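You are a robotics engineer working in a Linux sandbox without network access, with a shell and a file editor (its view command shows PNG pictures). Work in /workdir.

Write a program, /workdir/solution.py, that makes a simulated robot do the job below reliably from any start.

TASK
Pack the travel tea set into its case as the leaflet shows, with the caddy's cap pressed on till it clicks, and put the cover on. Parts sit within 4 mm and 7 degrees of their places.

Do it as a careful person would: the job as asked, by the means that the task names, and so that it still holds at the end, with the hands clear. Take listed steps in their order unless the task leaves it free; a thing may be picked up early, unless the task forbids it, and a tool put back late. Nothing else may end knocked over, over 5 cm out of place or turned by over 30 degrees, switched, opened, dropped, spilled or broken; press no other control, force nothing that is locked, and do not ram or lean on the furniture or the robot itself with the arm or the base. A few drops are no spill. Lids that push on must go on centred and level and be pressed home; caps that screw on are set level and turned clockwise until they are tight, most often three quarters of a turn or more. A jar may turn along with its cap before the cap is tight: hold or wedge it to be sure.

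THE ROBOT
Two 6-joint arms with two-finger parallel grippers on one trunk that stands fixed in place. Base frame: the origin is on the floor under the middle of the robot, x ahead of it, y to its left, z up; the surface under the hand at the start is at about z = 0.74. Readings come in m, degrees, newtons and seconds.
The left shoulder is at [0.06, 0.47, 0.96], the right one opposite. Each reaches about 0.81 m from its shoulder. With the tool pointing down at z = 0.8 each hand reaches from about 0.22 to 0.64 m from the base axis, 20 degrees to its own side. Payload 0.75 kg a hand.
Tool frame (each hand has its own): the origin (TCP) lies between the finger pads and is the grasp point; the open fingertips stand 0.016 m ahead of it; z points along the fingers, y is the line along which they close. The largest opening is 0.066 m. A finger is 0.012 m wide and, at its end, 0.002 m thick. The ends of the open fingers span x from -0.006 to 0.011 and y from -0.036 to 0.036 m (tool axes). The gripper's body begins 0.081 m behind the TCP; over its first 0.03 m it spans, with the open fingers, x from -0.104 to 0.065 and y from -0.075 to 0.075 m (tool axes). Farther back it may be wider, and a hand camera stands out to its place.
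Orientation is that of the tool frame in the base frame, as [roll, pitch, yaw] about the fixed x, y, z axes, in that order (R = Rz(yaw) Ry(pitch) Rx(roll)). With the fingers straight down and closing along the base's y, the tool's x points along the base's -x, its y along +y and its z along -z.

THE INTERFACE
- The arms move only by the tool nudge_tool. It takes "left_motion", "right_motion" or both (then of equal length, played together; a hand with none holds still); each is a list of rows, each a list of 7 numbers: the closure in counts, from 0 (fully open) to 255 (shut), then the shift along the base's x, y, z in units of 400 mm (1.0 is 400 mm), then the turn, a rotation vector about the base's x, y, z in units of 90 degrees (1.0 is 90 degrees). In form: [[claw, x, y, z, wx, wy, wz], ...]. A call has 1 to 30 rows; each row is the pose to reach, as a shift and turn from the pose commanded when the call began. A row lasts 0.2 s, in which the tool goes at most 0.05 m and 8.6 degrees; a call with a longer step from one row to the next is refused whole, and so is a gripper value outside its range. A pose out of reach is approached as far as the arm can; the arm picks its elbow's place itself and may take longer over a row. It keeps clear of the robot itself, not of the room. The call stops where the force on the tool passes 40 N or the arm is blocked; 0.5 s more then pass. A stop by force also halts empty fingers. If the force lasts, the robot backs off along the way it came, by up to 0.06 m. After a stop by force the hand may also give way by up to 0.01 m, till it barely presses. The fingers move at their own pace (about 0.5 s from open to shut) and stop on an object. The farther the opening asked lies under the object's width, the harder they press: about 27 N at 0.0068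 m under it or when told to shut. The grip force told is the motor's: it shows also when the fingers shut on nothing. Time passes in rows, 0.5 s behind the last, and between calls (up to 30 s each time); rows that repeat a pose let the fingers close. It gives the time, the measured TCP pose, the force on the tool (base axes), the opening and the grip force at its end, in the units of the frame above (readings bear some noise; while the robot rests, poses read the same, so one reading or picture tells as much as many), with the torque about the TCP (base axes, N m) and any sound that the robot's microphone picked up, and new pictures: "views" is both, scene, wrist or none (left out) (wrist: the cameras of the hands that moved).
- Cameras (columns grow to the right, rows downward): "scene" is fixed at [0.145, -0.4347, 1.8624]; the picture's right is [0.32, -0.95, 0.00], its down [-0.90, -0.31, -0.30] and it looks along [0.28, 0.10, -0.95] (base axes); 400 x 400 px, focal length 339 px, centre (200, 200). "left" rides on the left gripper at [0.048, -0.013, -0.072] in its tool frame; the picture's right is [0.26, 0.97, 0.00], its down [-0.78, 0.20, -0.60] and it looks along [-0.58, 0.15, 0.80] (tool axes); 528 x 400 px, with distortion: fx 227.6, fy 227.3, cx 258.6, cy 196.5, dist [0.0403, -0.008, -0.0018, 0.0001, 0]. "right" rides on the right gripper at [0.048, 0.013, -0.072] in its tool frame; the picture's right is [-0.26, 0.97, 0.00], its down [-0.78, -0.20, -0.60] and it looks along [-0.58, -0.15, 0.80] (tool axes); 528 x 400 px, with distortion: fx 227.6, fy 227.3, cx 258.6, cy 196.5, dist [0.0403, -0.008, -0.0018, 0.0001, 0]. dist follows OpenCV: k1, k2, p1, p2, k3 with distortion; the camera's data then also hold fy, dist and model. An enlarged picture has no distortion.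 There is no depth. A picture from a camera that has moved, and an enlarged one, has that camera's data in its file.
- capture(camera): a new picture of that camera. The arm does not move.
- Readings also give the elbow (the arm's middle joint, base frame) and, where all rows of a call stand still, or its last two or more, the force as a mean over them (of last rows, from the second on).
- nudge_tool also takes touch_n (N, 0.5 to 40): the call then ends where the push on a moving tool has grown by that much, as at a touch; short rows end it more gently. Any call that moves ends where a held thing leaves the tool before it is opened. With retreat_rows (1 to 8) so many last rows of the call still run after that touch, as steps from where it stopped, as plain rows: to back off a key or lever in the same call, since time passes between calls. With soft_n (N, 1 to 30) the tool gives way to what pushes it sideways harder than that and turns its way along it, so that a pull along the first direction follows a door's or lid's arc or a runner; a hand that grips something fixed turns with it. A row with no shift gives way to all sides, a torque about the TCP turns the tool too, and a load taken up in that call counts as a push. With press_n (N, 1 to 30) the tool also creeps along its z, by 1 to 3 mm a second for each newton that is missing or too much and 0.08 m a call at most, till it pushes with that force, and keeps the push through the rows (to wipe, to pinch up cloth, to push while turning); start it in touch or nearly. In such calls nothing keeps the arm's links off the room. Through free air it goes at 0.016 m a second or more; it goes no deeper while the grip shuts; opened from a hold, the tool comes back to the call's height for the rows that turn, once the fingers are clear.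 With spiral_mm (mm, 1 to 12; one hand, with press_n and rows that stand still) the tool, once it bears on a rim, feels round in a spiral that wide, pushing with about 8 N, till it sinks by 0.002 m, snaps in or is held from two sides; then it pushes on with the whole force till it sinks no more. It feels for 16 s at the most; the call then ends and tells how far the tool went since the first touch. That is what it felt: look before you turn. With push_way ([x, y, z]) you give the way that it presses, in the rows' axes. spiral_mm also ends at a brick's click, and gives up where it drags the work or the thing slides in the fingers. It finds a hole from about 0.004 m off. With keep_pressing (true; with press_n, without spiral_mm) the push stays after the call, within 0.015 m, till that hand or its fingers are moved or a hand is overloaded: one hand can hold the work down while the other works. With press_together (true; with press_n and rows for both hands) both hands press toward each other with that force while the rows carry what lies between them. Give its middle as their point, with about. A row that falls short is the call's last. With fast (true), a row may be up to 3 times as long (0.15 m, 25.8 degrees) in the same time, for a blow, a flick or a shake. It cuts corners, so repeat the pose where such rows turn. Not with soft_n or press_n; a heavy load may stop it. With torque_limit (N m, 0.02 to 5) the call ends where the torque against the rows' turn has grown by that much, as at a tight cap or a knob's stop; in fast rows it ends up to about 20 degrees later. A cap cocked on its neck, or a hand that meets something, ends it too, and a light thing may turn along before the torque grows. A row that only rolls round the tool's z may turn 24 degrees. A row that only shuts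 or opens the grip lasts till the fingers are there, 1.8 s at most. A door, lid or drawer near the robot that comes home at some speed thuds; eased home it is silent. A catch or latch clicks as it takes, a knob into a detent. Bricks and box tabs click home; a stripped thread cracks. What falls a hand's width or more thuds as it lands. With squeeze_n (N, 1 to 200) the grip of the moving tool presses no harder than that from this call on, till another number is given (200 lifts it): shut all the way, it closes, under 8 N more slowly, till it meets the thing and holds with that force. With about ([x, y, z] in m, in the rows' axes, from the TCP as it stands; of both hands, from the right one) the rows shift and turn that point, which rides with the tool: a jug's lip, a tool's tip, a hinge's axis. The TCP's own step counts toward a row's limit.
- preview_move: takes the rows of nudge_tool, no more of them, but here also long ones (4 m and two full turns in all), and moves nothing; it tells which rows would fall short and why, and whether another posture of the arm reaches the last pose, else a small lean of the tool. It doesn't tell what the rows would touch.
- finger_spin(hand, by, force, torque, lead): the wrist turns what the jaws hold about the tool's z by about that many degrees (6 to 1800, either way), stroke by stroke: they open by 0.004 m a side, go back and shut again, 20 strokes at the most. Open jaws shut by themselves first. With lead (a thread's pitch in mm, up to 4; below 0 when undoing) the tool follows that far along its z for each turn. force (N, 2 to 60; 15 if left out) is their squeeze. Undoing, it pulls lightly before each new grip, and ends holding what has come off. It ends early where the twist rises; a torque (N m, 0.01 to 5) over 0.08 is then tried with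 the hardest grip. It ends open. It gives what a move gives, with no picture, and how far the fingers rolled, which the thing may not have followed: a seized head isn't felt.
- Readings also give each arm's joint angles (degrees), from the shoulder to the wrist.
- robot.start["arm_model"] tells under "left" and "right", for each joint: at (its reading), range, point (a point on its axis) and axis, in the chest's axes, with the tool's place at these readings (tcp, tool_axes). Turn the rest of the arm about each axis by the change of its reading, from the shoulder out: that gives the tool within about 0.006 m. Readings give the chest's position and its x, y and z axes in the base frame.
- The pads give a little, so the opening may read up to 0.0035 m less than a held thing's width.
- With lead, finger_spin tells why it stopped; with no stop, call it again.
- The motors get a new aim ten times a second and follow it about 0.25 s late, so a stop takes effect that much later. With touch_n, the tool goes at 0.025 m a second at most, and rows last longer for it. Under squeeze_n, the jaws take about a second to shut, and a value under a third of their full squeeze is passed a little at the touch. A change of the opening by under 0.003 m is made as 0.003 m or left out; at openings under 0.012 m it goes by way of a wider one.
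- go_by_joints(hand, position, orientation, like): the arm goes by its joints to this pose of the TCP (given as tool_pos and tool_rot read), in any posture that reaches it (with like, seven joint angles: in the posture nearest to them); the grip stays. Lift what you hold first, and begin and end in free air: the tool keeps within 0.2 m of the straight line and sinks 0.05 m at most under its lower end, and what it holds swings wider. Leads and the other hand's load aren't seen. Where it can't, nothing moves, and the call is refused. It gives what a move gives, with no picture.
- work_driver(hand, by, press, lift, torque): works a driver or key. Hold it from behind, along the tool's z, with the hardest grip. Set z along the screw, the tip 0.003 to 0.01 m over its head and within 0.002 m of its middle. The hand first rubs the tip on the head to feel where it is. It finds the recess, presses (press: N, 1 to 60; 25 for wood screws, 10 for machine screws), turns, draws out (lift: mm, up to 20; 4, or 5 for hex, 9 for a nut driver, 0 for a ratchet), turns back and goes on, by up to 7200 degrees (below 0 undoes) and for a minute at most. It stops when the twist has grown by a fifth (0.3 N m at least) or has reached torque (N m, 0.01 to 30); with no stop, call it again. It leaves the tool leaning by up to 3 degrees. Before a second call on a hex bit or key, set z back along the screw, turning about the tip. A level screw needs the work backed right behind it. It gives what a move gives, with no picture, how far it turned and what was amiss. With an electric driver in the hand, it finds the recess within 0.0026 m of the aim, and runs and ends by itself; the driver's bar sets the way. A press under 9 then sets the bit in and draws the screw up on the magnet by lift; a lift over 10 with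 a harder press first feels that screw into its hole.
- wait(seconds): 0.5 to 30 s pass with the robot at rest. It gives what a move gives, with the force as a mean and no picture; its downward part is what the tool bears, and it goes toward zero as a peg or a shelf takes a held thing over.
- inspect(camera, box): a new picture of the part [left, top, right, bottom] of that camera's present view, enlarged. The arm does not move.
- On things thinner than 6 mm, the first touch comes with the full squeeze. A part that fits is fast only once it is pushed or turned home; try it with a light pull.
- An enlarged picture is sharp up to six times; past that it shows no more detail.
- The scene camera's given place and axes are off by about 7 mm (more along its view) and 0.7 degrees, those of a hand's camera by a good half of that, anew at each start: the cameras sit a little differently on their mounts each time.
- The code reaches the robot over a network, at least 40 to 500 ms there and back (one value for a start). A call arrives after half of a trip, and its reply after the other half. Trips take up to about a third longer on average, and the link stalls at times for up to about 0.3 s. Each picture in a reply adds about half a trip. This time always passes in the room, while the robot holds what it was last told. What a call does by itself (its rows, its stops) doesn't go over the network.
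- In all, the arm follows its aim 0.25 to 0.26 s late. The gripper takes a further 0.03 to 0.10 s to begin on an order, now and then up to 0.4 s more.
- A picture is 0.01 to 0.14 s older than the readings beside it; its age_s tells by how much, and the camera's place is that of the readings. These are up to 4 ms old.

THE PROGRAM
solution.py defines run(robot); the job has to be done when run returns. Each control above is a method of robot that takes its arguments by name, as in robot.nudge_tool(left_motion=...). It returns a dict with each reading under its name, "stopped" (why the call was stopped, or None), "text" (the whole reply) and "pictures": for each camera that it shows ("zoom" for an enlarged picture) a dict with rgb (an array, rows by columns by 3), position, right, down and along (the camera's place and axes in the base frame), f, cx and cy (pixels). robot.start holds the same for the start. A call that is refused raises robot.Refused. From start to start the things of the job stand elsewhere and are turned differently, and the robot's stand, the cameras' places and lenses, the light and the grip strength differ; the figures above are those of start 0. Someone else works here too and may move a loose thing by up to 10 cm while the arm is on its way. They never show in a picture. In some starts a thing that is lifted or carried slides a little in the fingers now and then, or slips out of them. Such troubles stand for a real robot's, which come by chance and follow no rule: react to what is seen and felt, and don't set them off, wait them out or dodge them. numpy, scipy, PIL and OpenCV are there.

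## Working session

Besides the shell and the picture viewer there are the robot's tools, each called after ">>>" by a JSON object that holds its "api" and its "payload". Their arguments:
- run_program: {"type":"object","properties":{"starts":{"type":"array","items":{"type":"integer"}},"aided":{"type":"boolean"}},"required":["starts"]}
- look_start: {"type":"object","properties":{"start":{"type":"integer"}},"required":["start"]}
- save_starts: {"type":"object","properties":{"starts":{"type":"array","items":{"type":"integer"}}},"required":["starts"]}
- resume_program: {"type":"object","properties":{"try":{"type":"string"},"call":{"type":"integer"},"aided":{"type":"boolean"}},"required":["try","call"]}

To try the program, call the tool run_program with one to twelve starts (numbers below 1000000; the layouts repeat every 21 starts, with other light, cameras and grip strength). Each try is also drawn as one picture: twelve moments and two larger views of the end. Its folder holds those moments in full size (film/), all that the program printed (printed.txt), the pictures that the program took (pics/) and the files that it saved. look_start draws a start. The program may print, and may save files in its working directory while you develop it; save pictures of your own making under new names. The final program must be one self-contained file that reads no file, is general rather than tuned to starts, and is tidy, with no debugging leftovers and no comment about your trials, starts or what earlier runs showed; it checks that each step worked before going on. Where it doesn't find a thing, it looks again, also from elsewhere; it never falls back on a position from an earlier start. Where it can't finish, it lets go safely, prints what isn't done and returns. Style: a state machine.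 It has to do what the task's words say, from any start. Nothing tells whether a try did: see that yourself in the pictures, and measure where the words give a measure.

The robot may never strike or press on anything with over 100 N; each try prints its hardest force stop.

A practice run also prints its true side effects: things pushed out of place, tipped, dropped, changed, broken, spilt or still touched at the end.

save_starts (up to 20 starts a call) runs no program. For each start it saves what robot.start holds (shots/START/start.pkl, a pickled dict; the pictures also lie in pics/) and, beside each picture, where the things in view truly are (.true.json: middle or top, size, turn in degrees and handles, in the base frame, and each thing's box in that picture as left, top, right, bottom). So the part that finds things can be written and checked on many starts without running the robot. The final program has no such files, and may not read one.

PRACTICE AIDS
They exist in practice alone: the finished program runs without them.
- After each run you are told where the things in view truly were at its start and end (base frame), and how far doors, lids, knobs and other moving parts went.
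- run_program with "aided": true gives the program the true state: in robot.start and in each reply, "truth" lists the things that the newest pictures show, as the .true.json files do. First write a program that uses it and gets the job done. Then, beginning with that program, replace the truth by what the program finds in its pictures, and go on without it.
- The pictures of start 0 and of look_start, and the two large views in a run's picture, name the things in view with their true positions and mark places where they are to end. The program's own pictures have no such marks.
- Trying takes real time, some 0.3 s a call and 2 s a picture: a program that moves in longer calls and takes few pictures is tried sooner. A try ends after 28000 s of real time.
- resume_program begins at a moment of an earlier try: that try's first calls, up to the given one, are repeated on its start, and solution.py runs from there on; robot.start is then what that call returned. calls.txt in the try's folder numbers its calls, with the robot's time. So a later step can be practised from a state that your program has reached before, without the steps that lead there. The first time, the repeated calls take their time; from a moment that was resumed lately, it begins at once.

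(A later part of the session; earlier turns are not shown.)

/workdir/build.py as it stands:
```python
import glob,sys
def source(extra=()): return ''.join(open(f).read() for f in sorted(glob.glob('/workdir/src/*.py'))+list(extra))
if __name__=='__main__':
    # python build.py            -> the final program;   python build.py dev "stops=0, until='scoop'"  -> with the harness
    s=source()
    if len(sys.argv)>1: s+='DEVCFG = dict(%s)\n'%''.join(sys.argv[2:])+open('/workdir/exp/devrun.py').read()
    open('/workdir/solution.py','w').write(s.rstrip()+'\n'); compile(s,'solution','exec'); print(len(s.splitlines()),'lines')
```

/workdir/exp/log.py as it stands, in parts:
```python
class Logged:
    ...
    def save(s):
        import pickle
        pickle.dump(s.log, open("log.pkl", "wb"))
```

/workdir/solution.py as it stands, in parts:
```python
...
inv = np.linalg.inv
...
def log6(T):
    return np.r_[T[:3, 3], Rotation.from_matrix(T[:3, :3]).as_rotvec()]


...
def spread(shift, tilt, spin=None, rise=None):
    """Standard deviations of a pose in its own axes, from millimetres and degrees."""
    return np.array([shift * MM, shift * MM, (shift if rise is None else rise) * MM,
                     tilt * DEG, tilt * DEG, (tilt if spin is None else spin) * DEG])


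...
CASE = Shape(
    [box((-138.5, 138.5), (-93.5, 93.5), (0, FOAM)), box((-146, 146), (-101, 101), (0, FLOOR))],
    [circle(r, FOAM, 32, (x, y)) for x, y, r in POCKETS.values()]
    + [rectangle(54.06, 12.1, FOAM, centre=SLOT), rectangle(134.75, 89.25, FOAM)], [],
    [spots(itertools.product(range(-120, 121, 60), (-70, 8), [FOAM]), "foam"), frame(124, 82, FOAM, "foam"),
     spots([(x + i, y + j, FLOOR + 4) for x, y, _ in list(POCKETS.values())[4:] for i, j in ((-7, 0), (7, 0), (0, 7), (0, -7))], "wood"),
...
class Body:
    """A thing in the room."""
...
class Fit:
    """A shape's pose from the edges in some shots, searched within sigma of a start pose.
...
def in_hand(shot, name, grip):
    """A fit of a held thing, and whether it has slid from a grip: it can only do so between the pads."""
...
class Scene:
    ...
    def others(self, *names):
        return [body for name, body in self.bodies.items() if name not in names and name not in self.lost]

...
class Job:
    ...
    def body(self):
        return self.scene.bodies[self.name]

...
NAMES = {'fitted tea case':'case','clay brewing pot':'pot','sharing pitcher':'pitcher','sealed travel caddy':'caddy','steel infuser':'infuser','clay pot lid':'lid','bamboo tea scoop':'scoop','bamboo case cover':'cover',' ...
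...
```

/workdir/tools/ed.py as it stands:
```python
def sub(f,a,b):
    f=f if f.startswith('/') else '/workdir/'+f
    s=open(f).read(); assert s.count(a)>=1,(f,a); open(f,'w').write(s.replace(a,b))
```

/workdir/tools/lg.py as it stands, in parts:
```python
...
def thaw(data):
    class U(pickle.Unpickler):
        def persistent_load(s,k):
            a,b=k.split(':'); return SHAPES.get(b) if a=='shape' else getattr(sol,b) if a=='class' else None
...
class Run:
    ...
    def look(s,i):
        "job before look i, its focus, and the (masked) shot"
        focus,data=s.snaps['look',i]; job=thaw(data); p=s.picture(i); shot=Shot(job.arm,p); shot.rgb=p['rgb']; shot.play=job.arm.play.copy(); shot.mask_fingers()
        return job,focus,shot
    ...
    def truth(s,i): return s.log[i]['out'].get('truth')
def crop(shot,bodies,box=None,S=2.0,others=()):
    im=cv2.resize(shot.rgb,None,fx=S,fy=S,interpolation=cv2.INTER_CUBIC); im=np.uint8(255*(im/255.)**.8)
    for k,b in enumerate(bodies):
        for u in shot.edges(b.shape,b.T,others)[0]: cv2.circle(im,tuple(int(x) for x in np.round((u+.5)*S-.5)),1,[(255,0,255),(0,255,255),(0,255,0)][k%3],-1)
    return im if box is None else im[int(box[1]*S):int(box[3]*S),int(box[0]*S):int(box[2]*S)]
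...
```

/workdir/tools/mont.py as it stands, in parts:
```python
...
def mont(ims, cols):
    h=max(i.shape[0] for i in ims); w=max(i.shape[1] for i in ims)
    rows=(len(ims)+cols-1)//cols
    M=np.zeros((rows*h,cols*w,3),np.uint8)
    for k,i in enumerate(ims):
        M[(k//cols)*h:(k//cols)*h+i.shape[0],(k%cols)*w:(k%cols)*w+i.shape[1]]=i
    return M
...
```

```bash
cd /workdir && ls -ld --time-style=full-iso runs/010*/log.pkl runs/010*/solution.py runs/015*/log.pkl runs/015*/solution.py | awk '{print $7,$9}' | cut -c1-8,19- | paste - - - - ; cd tools; python - <<'E'
from lg import *
R=Run('017'); ims=[]
for i in (65,67,74,77,79,85):
    job,focus,shot=R.look(i); B=job.scene.bodies
    if job.grip is None: f=Fit([shot],job.body.shape,job.body.T,spread(2,2))
    else: f,sl=in_hand(shot,'scoop',job.grasped)
    job.body.T=f.T
    c=Fit([shot],CASE,B['case'].T,spread(2,.8),job.scene.others('case'),pivot=shot.tool)
    tr={NAMES.get(t['name']):t for t in R.truth(i)}
    print(i,'case fit-map',log6(inv(B['case'].T)@c.T)*[1e3,1e3,1e3,57,57,57],c.count,'scoop in case',(inv(c.T)@f.T)[:3,3]*1e3,'truth',tr['scoop']['centre'],tr['scoop']['tilt'])
    im=crop(shot,[Body('',job.body.shape,f.T),Body('',CASE,c.T)],(100,0,420,300),1.6); ims.append(im)
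save('../out/m1.png',mont(ims,3))
E
```

```text
16:07:15 runs/010_start21/log.pkl	16:06:06 runs/010_start21/solution.py	16:06:49 runs/010_start22/log.pkl	16:05:38 runs/010_start22/solution.py
16:07:10 runs/010_start23/log.pkl	16:06:07 runs/010_start23/solution.py	16:06:46 runs/010_start24/log.pkl	16:05:38 runs/010_start24/solution.py
16:07:25 runs/010_start25/log.pkl	16:06:26 runs/010_start25/solution.py	16:07:42 runs/010_start26/log.pkl	16:06:33 runs/010_start26/solution.py
16:06:45 runs/010_start27/log.pkl	16:05:37 runs/010_start27/solution.py	16:06:58 runs/010_start28/log.pkl	16:05:39 runs/010_start28/solution.py
16:07:28 runs/010_start29/log.pkl	16:06:29 runs/010_start29/solution.py	16:07:09 runs/010_start30/log.pkl	16:06:02 runs/010_start30/solution.py
16:07:12 runs/010_start31/log.pkl	16:06:02 runs/010_start31/solution.py	16:28:37 runs/015_start32/log.pkl	16:27:11 runs/015_start32/solution.py
16:28:26 runs/015_start33/log.pkl	16:26:49 runs/015_start33/solution.py	16:28:16 runs/015_start35/log.pkl	16:26:48 runs/015_start35/solution.py
16:28:14 runs/015_start37/log.pkl	16:26:48 runs/015_start37/solution.py	16:28:19 runs/015_start40/log.pkl	16:26:47 runs/015_start40/solution.pyTraceback (most recent call last):
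  File "<stdin>", line 4, in <module>
  File "/workdir/tools/lg.py", line 19, in look
    focus,data=s.snaps['look',i]; job=thaw(data); p=s.picture(i); shot=Shot(job.arm,p); shot.rgb=p['rgb']; shot.play=job.arm.play.copy(); shot.mask_fingers()
                                      ~~~~^^^^^^
  File "/workdir/tools/lg.py", line 8, in thaw
    return U(io.BytesIO(data)).load()
           ~~~~~~~~~~~~~~~~~~~~~~~~^^
AttributeError: Can't get attribute 'Refused' on <module '__main__' from '<stdin>'>
```

View /workdir/out/m1.png

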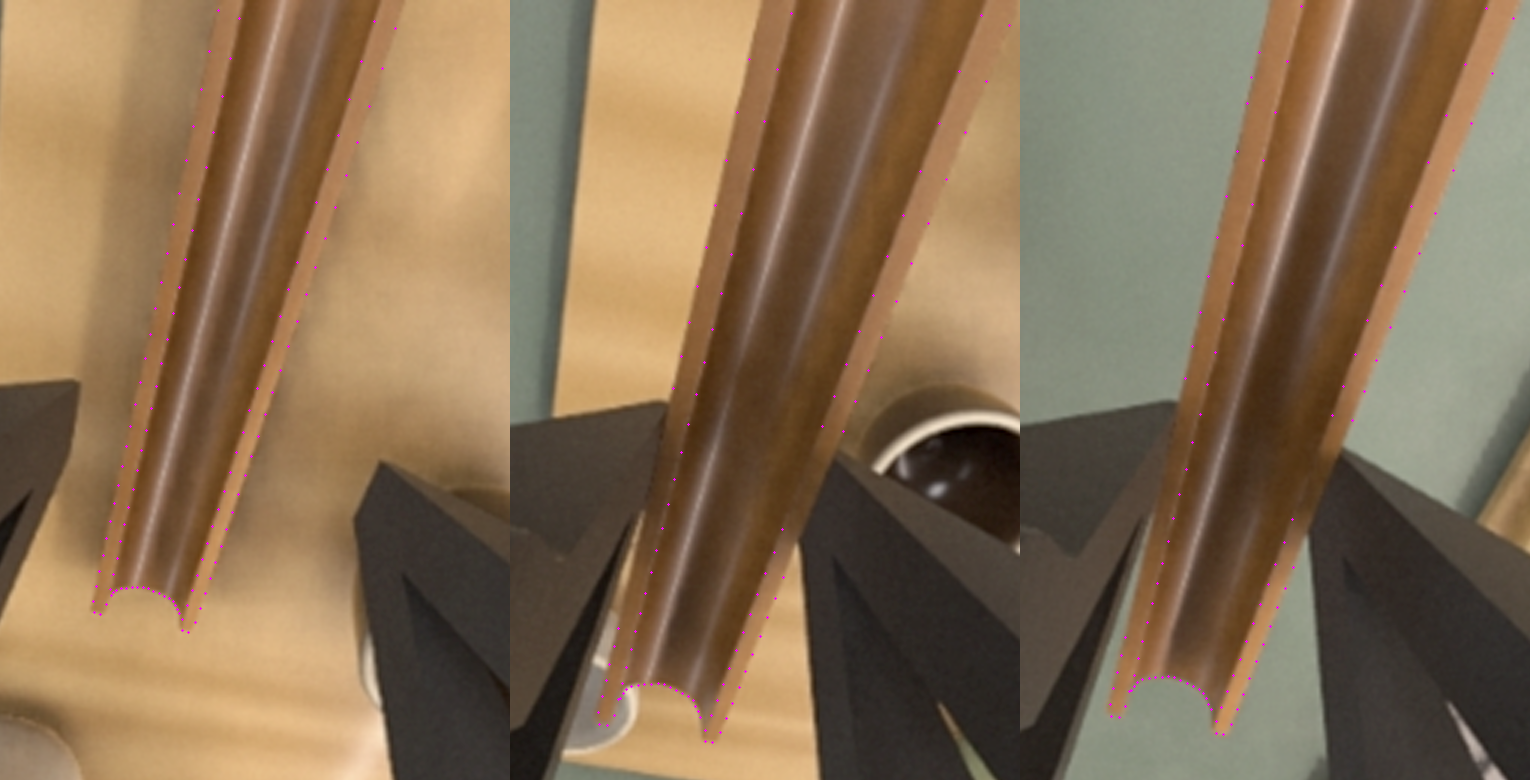

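```bash
cd /workdir; cd tools; python - <<'E'
from ed import sub
sub('tools/lg.py','''        def persistent_load''','''        def find_class(s,m,n): return Exception if n=='Refused' else super().find_class(m,n)
        def persistent_load''')
E
python - <<'E'
from lg import *
R=Run('017'); ims=[]
for i in (65,67,74,77,79,85):
    job,focus,shot=R.look(i); B=job.scene.bodies
    if job.grip is None: f=Fit([shot],job.body.shape,job.body.T,spread(2,2))
    else: f,sl=in_hand(shot,'scoop',job.grasped)
    job.body.T=f.T
    c=Fit([shot],CASE,B['case'].T,spread(2,.8),job.scene.others('case'),pivot=shot.tool)
    tr={NAMES.get(t['name']):t for t in R.truth(i)}
    print(i,'case fit-map',log6(inv(B['case'].T)@c.T)*[1e3,1e3,1e3,57,57,57],c.count,'scoop in case',(inv(c.T)@f.T)[:3,3]*1e3,'truth',tr['scoop']['centre'],tr['scoop']['tilt'])
    im=crop(shot,[Body('',job.body.shape,f.T),Body('',CASE,c.T)],(100,0,420,300),1.6); ims.append(im)
save('../out/m1.png',mont(ims,3))
E
```

```text
65 case fit-map [-0.19 -2.34  1.2   0.26  0.22  0.05] 45 scoop in case [-119.44 -190.28   -2.72] truth [0.312, -0.045, 0.747] 0
67 case fit-map [ 0.  0.  0.  0. -0. -0.] 8 scoop in case [-118.88 -192.38   -1.27] truth [0.312, -0.045, 0.747] 0
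74 case fit-map [ 1.17 -2.04  0.86 -0.21 -0.56  0.29] 115 scoop in case [ -2.38 -69.47  85.78] truth [0.434, -0.163, 0.836] 0
77 case fit-map [ 1.4  -1.24 -2.3  -0.13 -0.26 -0.21] 54 scoop in case [ -0.62 -71.74  49.08] truth [0.433, -0.161, 0.797] 0
79 case fit-map [ 0.64  0.58 -1.12  0.1  -0.62 -0.4 ] 53 scoop in case [  0.37 -76.28  33.72] truth [0.429, -0.162, 0.78] 1
85 case fit-map [-1.46 -1.65  2.37 -0.12  0.94  0.25] 97 scoop in case [  2.04 -70.93  21.72] truth [0.432, -0.161, 0.771] 3
```

View /workdir/out/m1.png

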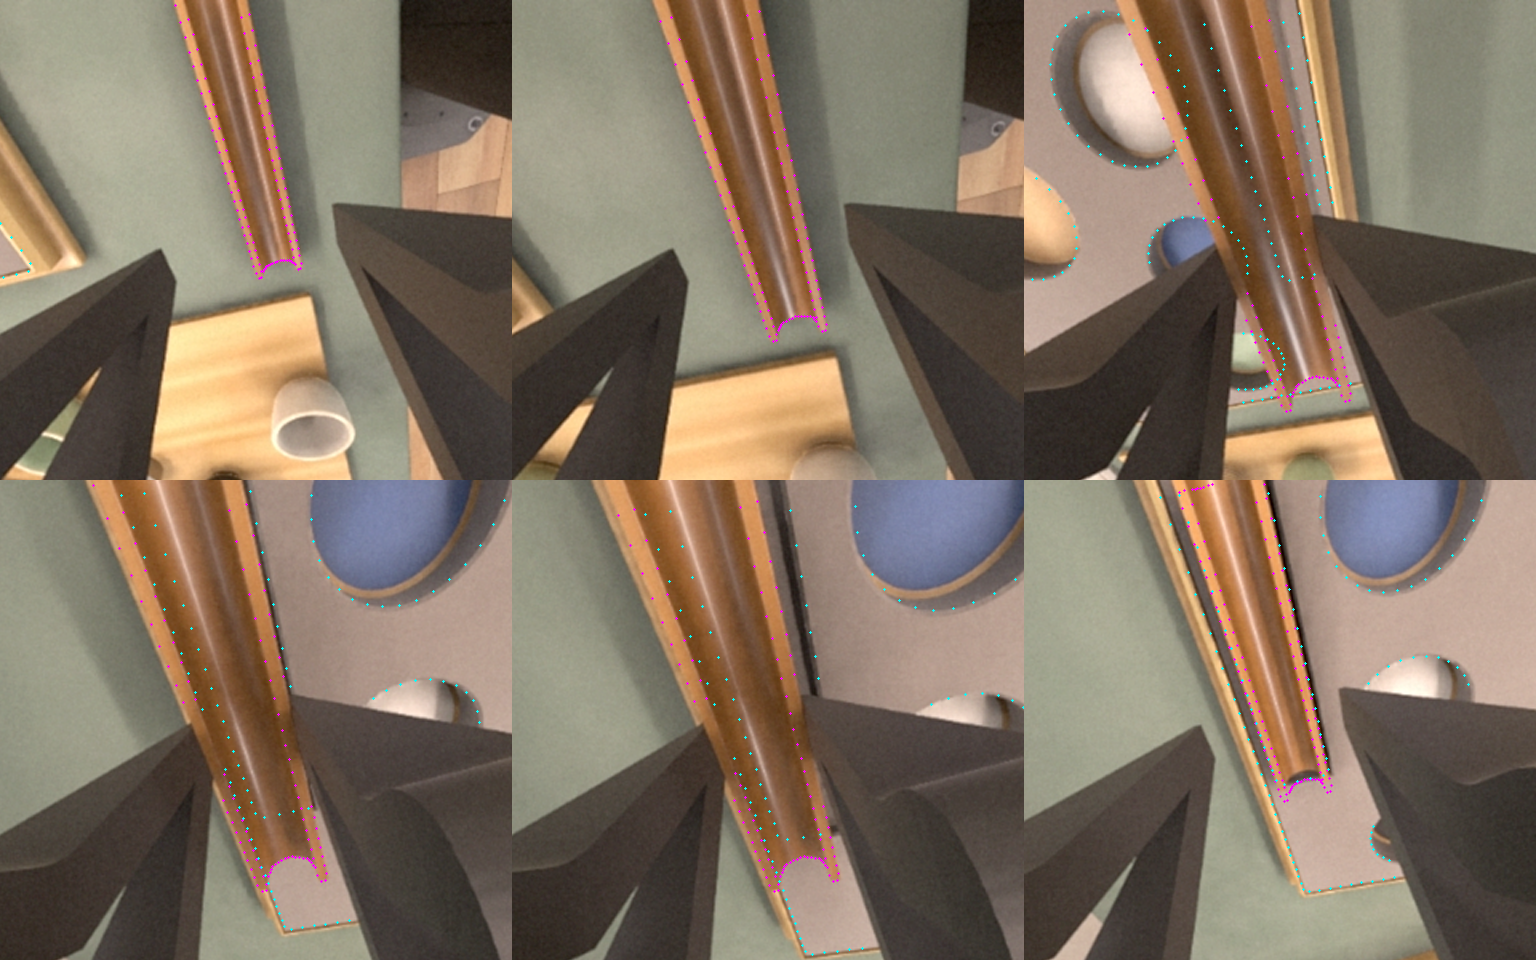

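>>> {"api": "run_program", "payload": {"starts": [8,2,4,6,7,9], "aided": true}}

```text
start 8: the program ran to its end; ended at 1253 s after 600 calls; force stops 0; side effects: none; picture: runs/018_start8/film.png
truly, at the start (base frame, m): fitted tea case middle [0.504, -0.164, 0.753], turned -90.0 degrees; clay brewing pot middle [0.58, 0.17, 0.771], turned -90.0 degrees; sharing pitcher middle [0.676, 0.252, 0.77], turned 112.0 degrees; sealed travel caddy middle [0.664, 0.147, 0.771], turned -158.0 degrees; tasting cup middle [0.472, 0.076, 0.765], turned -153.0 degrees; tasting cup middle [0.42, 0.262, 0.765], turned -90.0 degrees; tasting cup middle [0.316, 0.102, 0.765], turned -65.0 degrees; tasting cup middle [0.4, 0.193, 0.765], turned -91.0 degrees; steel infuser middle [0.55, 0.078, 0.766], turned -20.0 degrees; clay pot lid middle [0.533, 0.266, 0.761], turned -39.0 degrees; bamboo tea scoop middle [0.34, 0.22, 0.755], turned -90.0 degrees; bamboo case cover middle [0.537, -0.52, 0.8], turned -160.0 degrees; travel caddy cap middle [0.464, 0.157, 0.756], turned 94.0 degrees; tea ware board middle [0.46, 0.17, 0.744], turned -90.0 degrees; checked towel middle [0.394, 0.5, 0.762], its own corners [[0.302, 0.599, 0.771], [0.302, 0.393, 0.774], [0.489, 0.406, 0.746], [0.5, 0.617, 0.746]], 36% lying open; bamboo washing basket middle [0.5, 0.5, 0.777], turned -90.0 degrees
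truly, at the end (base frame, m): fitted tea case middle [0.504, -0.164, 0.753], turned -90.0 degrees; clay brewing pot middle [0.551, -0.074, 0.773], turned -164.0 degrees; sharing pitcher middle [0.552, -0.168, 0.78], turned 79.0 degrees; sealed travel caddy middle [0.546, -0.259, 0.787], turned 132.0 degrees; tasting cup middle [0.481, -0.062, 0.767], turned -151.0 degrees; tasting cup middle [0.481, -0.128, 0.767], turned -115.0 degrees; tasting cup middle [0.481, -0.197, 0.767], turned -89.0 degrees; tasting cup middle [0.48, -0.265, 0.767], turned -130.0 degrees; steel infuser middle [0.55, -0.073, 0.788], turned -86.0 degrees; clay pot lid middle [0.551, -0.072, 0.813], turned -108.0 degrees; bamboo tea scoop middle [0.433, -0.164, 0.768], turned -90.0 degrees; bamboo case cover middle [0.504, -0.164, 0.812], turned -90.0 degrees; checked towel middle [0.394, 0.5, 0.762], its own corners [[0.302, 0.599, 0.771], [0.302, 0.393, 0.774], [0.489, 0.406, 0.746], [0.5, 0.617, 0.746]], 36% lying open; bamboo washing basket middle [0.5, 0.5, 0.777], turned -90.0 degrees
Not done: []
END calls=601 t=1253 cpu=67 wall=746 {'scoop': 1.5, 'green cup': 1, 'blue cup': 1.5, 'white cup': 1, 'black cup': 1.5, 'pot': 1.5, 'pitcher': 1.5, 'ca

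start 2: the program ran to its end; ended at 676 s after 404 calls; force stops 0; side effects: none; picture: runs/018_start2/film.png
truly, at the start (base frame, m): fitted tea case middle [0.48, -0.354, 0.753], turned -86.0 degrees; clay brewing pot middle [0.58, -0.03, 0.771], turned -90.0 degrees; sharing pitcher middle [0.652, -0.014, 0.77], turned -96.0 degrees; sealed travel caddy middle [0.58, -0.122, 0.779], turned -90.0 degrees; tasting cup middle [0.292, -0.198, 0.757], turned -115.0 degrees; tasting cup middle [0.404, 0.052, 0.765], turned 140.0 degrees; tasting cup middle [0.34, -0.122, 0.765], turned -90.0 degrees; tasting cup middle [0.42, -0.03, 0.765], turned -90.0 degrees; steel infuser middle [0.585, 0.069, 0.766], turned -144.0 degrees; clay pot lid middle [0.5, 0.062, 0.761], turned -90.0 degrees; bamboo tea scoop middle [0.34, 0.02, 0.755], turned -90.0 degrees; bamboo case cover middle [0.451, -0.704, 0.8], turned -54.0 degrees; travel caddy cap middle [0.5, -0.03, 0.756], turned -90.0 degrees; tea ware board middle [0.46, -0.03, 0.744], turned -90.0 degrees; checked towel middle [0.394, 0.3, 0.762], its own corners [[0.302, 0.399, 0.771], [0.302, 0.193, 0.774], [0.489, 0.206, 0.746], [0.5, 0.417, 0.746]], 36% lying open; bamboo washing basket middle [0.5, 0.3, 0.777], turned -90.0 degrees
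truly, at the end (base frame, m): fitted tea case middle [0.48, -0.354, 0.753], turned -86.0 degrees; clay brewing pot middle [0.523, -0.262, 0.773], turned -146.0 degrees; sharing pitcher middle [0.528, -0.355, 0.78], turned -11.0 degrees; sealed travel caddy middle [0.533, -0.442, 0.781], turned -120.0 degrees; tasting cup middle [0.45, -0.252, 0.767], turned -106.0 degrees; tasting cup middle [0.453, -0.321, 0.767], turned 74.0 degrees; tasting cup middle [0.458, -0.39, 0.767], turned -101.0 degrees; tasting cup middle [0.463, -0.457, 0.767], turned -89.0 degrees; steel infuser middle [0.521, -0.263, 0.788], turned 140.0 degrees; clay pot lid middle [0.52, -0.263, 0.813], turned -86.0 degrees; bamboo case cover middle [0.48, -0.353, 0.81], turned 94.0 degrees; travel caddy cap middle [0.533, -0.442, 0.81], turned -132.0 degrees
Not done: []
END calls=405 t=676 cpu=74 wall=489 {'scoop': 1, 'green cup': 1, 'blue cup': 1, 'white cup': 1, 'black cup': 1, 'pot': 1, 'pitcher': 1, 'blocked': 2,

start 4: the program ran to its end; ended at 1317 s after 602 calls; force stops 0; side effects: none; picture: runs/018_start4/film.png
truly, at the start (base frame, m): fitted tea case middle [0.508, -0.169, 0.753], turned -88.0 degrees; clay brewing pot middle [0.595, 0.181, 0.771], turned 164.0 degrees; sharing pitcher middle [0.58, 0.262, 0.778], turned -90.0 degrees; sealed travel caddy middle [0.676, 0.256, 0.771], turned -121.0 degrees; tasting cup middle [0.413, 0.091, 0.765], turned 30.0 degrees; tasting cup middle [0.42, 0.262, 0.765], turned -90.0 degrees; tasting cup middle [0.304, 0.042, 0.765], turned -174.0 degrees; tasting cup middle [0.42, 0.17, 0.765], turned -90.0 degrees; steel infuser middle [0.583, 0.083, 0.766], turned -166.0 degrees; clay pot lid middle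 [0.5, 0.262, 0.761], turned -90.0 degrees; bamboo tea scoop middle [0.347, 0.194, 0.755], turned -97.0 degrees; bamboo case cover middle [0.451, -0.509, 0.8], turned 42.0 degrees; travel caddy cap middle [0.5, 0.17, 0.756], turned -90.0 degrees; tea ware board middle [0.46, 0.17, 0.744], turned -90.0 degrees; checked towel middle [0.394, 0.5, 0.762], its own corners [[0.302, 0.599, 0.771], [0.302, 0.393, 0.774], [0.489, 0.406, 0.746], [0.5, 0.617, 0.746]], 36% lying open; bamboo washing basket middle [0.5, 0.5, 0.777], turned -90.0 degrees
truly, at the end (base frame, m): fitted tea case middle [0.508, -0.169, 0.753], turned -88.0 degrees; clay brewing pot middle [0.552, -0.078, 0.773], turned 100.0 degrees; sharing pitcher middle [0.556, -0.172, 0.78], turned -150.0 degrees; sealed travel caddy middle [0.558, -0.26, 0.781], turned -180.0 degrees; tasting cup middle [0.481, -0.068, 0.767], turned 26.0 degrees; tasting cup middle [0.483, -0.136, 0.767], turned -156.0 degrees; tasting cup middle [0.483, -0.206, 0.77], turned 173.0 degrees; tasting cup middle [0.489, -0.272, 0.767], turned -110.0 degrees; steel infuser middle [0.553, -0.079, 0.788], turned 137.0 degrees; clay pot lid middle [0.553, -0.078, 0.813], turned -157.0 degrees; bamboo tea scoop middle [0.438, -0.173, 0.768], turned -88.0 degrees; bamboo case cover middle [0.509, -0.17, 0.81], turned 92.0 degrees; travel caddy cap middle [0.543, -0.327, 0.763], turned 3.0 degrees; checked towel middle [0.394, 0.5, 0.762], its own corners [[0.302, 0.599, 0.771], [0.302, 0.393, 0.774], [0.489, 0.406, 0.746], [0.5, 0.617, 0.746]], 36% lying open; bamboo washing basket middle [0.5, 0.5, 0.777], turned -90.0 degrees; red t-shirt middle [0.599, 0.508, 0.783], its own corners (two of the hem, then the upper outer ends)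 [[0.518, 0.519, 0.747], [0.607, 0.534, 0.746], [0.618, 0.407, 0.746], [0.545, 0.583, 0.747]], the middle of its top edge [0.687, 0.447, 0.747], 16% lying open
Not done: []
END calls=603 t=1317 cpu=71 wall=773 {'scoop': 1.5, 'green cup': 1, 'blue cup': 1.5, 'white cup': 1, 'black cup': 1.5, 'pot': 1.5, 'pitcher': 1.5, 'ca

start 6: the program ran to its end; ended at 968 s after 462 calls; force stops 0; side effects: tc infuser is still touched; picture: runs/018_start6/film.png
truly, at the start (base frame, m): fitted tea case middle [0.505, -0.137, 0.753], turned -93.0 degrees; clay brewing pot middle [0.674, 0.12, 0.763], turned -159.0 degrees; sharing pitcher middle [0.61, 0.303, 0.778], turned -147.0 degrees; sealed travel caddy middle [0.673, 0.217, 0.771], turned -109.0 degrees; tasting cup middle [0.442, 0.071, 0.765], turned 151.0 degrees; tasting cup middle [0.42, 0.262, 0.765], turned -90.0 degrees; tasting cup middle [0.349, 0.126, 0.765], turned -79.0 degrees; tasting cup middle [0.42, 0.17, 0.765], turned -90.0 degrees; steel infuser middle [0.536, 0.069, 0.766], turned -122.0 degrees; clay pot lid middle [0.5, 0.262, 0.761], turned -90.0 degrees; bamboo tea scoop middle [0.309, 0.243, 0.755], turned 54.0 degrees; bamboo case cover middle [0.443, -0.489, 0.8], turned -16.0 degrees; travel caddy cap middle [0.488, 0.183, 0.756], turned -67.0 degrees; tea ware board middle [0.46, 0.17, 0.744], turned -90.0 degrees; checked towel middle [0.394, 0.5, 0.762], its own corners [[0.302, 0.599, 0.771], [0.302, 0.393, 0.774], [0.489, 0.406, 0.746], [0.5, 0.617, 0.746]], 36% lying open; bamboo washing basket middle [0.5, 0.5, 0.777], turned -90.0 degrees
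truly, at the end (base frame, m): fitted tea case middle [0.505, -0.137, 0.753], turned -93.0 degrees; clay brewing pot middle [0.556, -0.051, 0.773], turned 174.0 degrees; sharing pitcher middle [0.553, -0.144, 0.78], turned -148.0 degrees; sealed travel caddy middle [0.548, -0.231, 0.781], turned 179.0 degrees; tasting cup middle [0.486, -0.033, 0.767], turned 112.0 degrees; tasting cup middle [0.482, -0.103, 0.767], turned -143.0 degrees; tasting cup middle [0.479, -0.169, 0.767], turned -128.0 degrees; tasting cup middle [0.475, -0.237, 0.767], turned -144.0 degrees; steel infuser middle [0.536, 0.065, 0.834], turned -123.0 degrees; clay pot lid middle [0.5, 0.262, 0.761], turned -90.0 degrees; bamboo tea scoop middle [0.432, -0.134, 0.768], turned 87.0 degrees; bamboo case cover middle [0.443, -0.489, 0.8], turned -16.0 degrees; travel caddy cap middle [0.548, -0.231, 0.81], turned -73.0 degrees; tea ware board middle [0.46, 0.17, 0.744], turned -90.0 degrees; travel tea set leaflet middle [0.742, -0.155, 0.873], turned -89.0 degrees; checked towel middle [0.394, 0.5, 0.762], its own corners [[0.302, 0.599, 0.771], [0.302, 0.393, 0.774], [0.489, 0.406, 0.746], [0.5, 0.617, 0.746]], 36% lying open
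462 recover w=52.8 f=[ 0.8  1.9 -6.1]
END calls=463 t=967 cpu=60 wall=588 {'scoop': 1.5, 'green cup': 1, 'blue cup': 1.5, 'white cup': 1, 'black cup': 1.5, 'pot': 1, 'blocked': 3, 'pitcher

start 7: the program ran to its end; ended at 630 s after 306 calls; force stops 0; side effects: tc pitcher is still touched; picture: runs/018_start7/film.png
truly, at the start (base frame, m): fitted tea case middle [0.475, -0.103, 0.753], turned 171.0 degrees; clay brewing pot middle [0.58, 0.27, 0.771], turned -90.0 degrees; sharing pitcher middle [0.679, 0.386, 0.77], turned -147.0 degrees; sealed travel caddy middle [0.58, 0.178, 0.779], turned -90.0 degrees; tasting cup middle [0.501, 0.146, 0.765], turned 47.0 degrees; tasting cup middle [0.42, 0.362, 0.765], turned -90.0 degrees; tasting cup middle [0.582, 0.11, 0.757], turned -107.0 degrees; tasting cup middle [0.392, 0.294, 0.765], turned 103.0 degrees; steel infuser middle [0.671, 0.292, 0.758], turned -163.0 degrees; clay pot lid middle [0.494, 0.337, 0.761], turned 145.0 degrees; bamboo tea scoop middle [0.34, 0.32, 0.755], turned -90.0 degrees; bamboo case cover middle [0.475, -0.451, 0.8], turned -117.0 degrees; travel caddy cap middle [0.508, 0.227, 0.756], turned -98.0 degrees; tea ware board middle [0.46, 0.27, 0.744], turned -90.0 degrees
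truly, at the end (base frame, m): fitted tea case middle [0.475, -0.103, 0.753], turned 171.0 degrees; clay brewing pot middle [0.553, -0.165, 0.773], turned -157.0 degrees; sharing pitcher middle [0.461, -0.148, 0.855], turned 103.0 degrees; sealed travel caddy middle [0.58, 0.178, 0.779], turned -90.0 degrees; tasting cup middle [0.578, -0.096, 0.767], turned -24.0 degrees; tasting cup middle [0.513, -0.084, 0.767], turned -173.0 degrees; tasting cup middle [0.446, -0.074, 0.767], turned -97.0 degrees; steel infuser middle [0.671, 0.292, 0.758], turned -163.0 degrees; clay pot lid middle [0.494, 0.337, 0.761], turned 145.0 degrees; bamboo tea scoop middle [0.485, -0.032, 0.771], turned -9.0 degrees; bamboo case cover middle [0.475, -0.451, 0.8], turned -117.0 degrees; travel caddy cap middle [0.508, 0.227, 0.756], turned -98.0 degrees; travel tea set leaflet middle [0.776, -0.062, 0.873], turned -93.0 degrees; tea ware board middle [0.46, 0.27, 0.744], turned -90.0 degrees
306 recover w=51.5 f=[ 11.7 -16.   -4.7]
END calls=307 t=630 cpu=51 wall=420 {'scoop': 1, 'green cup': 1.5, 'blue cup': 1.5, 'white cup': 1, 'black cup': 1, 'pot': 1.5, 'pitcher': 1, 'blocked

start 9: the program ran to its end; ended at 981 s after 577 calls; force stops 0; side effects: none; picture: runs/018_start9/film.png
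truly, at the start (base frame, m): fitted tea case middle [0.474, -0.21, 0.753], turned 76.0 degrees; clay brewing pot middle [0.58, 0.17, 0.771], turned -90.0 degrees; sharing pitcher middle [0.678, 0.205, 0.77], turned -24.0 degrees; sealed travel caddy middle [0.601, 0.093, 0.779], turned -128.0 degrees; tasting cup middle [0.42, 0.078, 0.765], turned -90.0 degrees; tasting cup middle [0.392, 0.244, 0.765], turned -59.0 degrees; tasting cup middle [0.348, 0.117, 0.765], turned -92.0 degrees; tasting cup middle [0.573, 0.261, 0.765], turned 8.0 degrees; steel infuser middle [0.499, 0.1, 0.766], turned -15.0 degrees; clay pot lid middle [0.5, 0.262, 0.761], turned -90.0 degrees; bamboo tea scoop middle [0.31, 0.233, 0.755], turned 111.0 degrees; bamboo case cover middle [0.482, -0.553, 0.8], turned 17.0 degrees; travel caddy cap middle [0.5, 0.17, 0.756], turned -90.0 degrees; tea ware board middle [0.46, 0.17, 0.744], turned -90.0 degrees; checked towel middle [0.394, 0.5, 0.762], its own corners [[0.302, 0.599, 0.771], [0.302, 0.393, 0.774], [0.489, 0.406, 0.746], [0.5, 0.617, 0.746]], 36% lying open
truly, at the end (base frame, m): fitted tea case middle [0.475, -0.21, 0.753], turned 76.0 degrees; clay brewing pot middle [0.405, -0.284, 0.773], turned -153.0 degrees; sharing pitcher middle [0.431, -0.193, 0.78], turned -67.0 degrees; sealed travel caddy middle [0.452, -0.109, 0.781], turned -147.0 degrees; tasting cup middle [0.472, -0.314, 0.767], turned -156.0 degrees; tasting cup middle [0.489, -0.248, 0.767], turned -121.0 degrees; tasting cup middle [0.506, -0.184, 0.767], turned -114.0 degrees; steel infuser middle [0.405, -0.283, 0.788], turned -99.0 degrees; clay pot lid middle [0.406, -0.283, 0.813], turned -167.0 degrees; bamboo tea scoop middle [0.543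, -0.228, 0.771], turned 76.0 degrees; bamboo case cover middle [0.474, -0.211, 0.81], turned 76.0 degrees; travel caddy cap middle [0.473, -0.155, 0.783], turned 94.0 degrees; checked towel middle [0.394, 0.5, 0.762], its own corners [[0.302, 0.599, 0.771], [0.302, 0.393, 0.774], [0.489, 0.406, 0.746], [0.5, 0.617, 0.746]], 36% lying open; bamboo washing basket middle [0.5, 0.5, 0.777], turned -90.0 degrees
Not done: []
END calls=578 t=981 cpu=65 wall=625 {'scoop': 1.5, 'green cup': 1, 'blue cup': 1.5, 'white cup': 1, 'black cup': 1.5, 'pot': 1.5, 'pitcher': 1.5, 'cad
```

```bash
sed -n '1~4p' /workdir/out/mon.txt
```

```text
sed: can't read /workdir/out/mon.txt: No such file or directory
```

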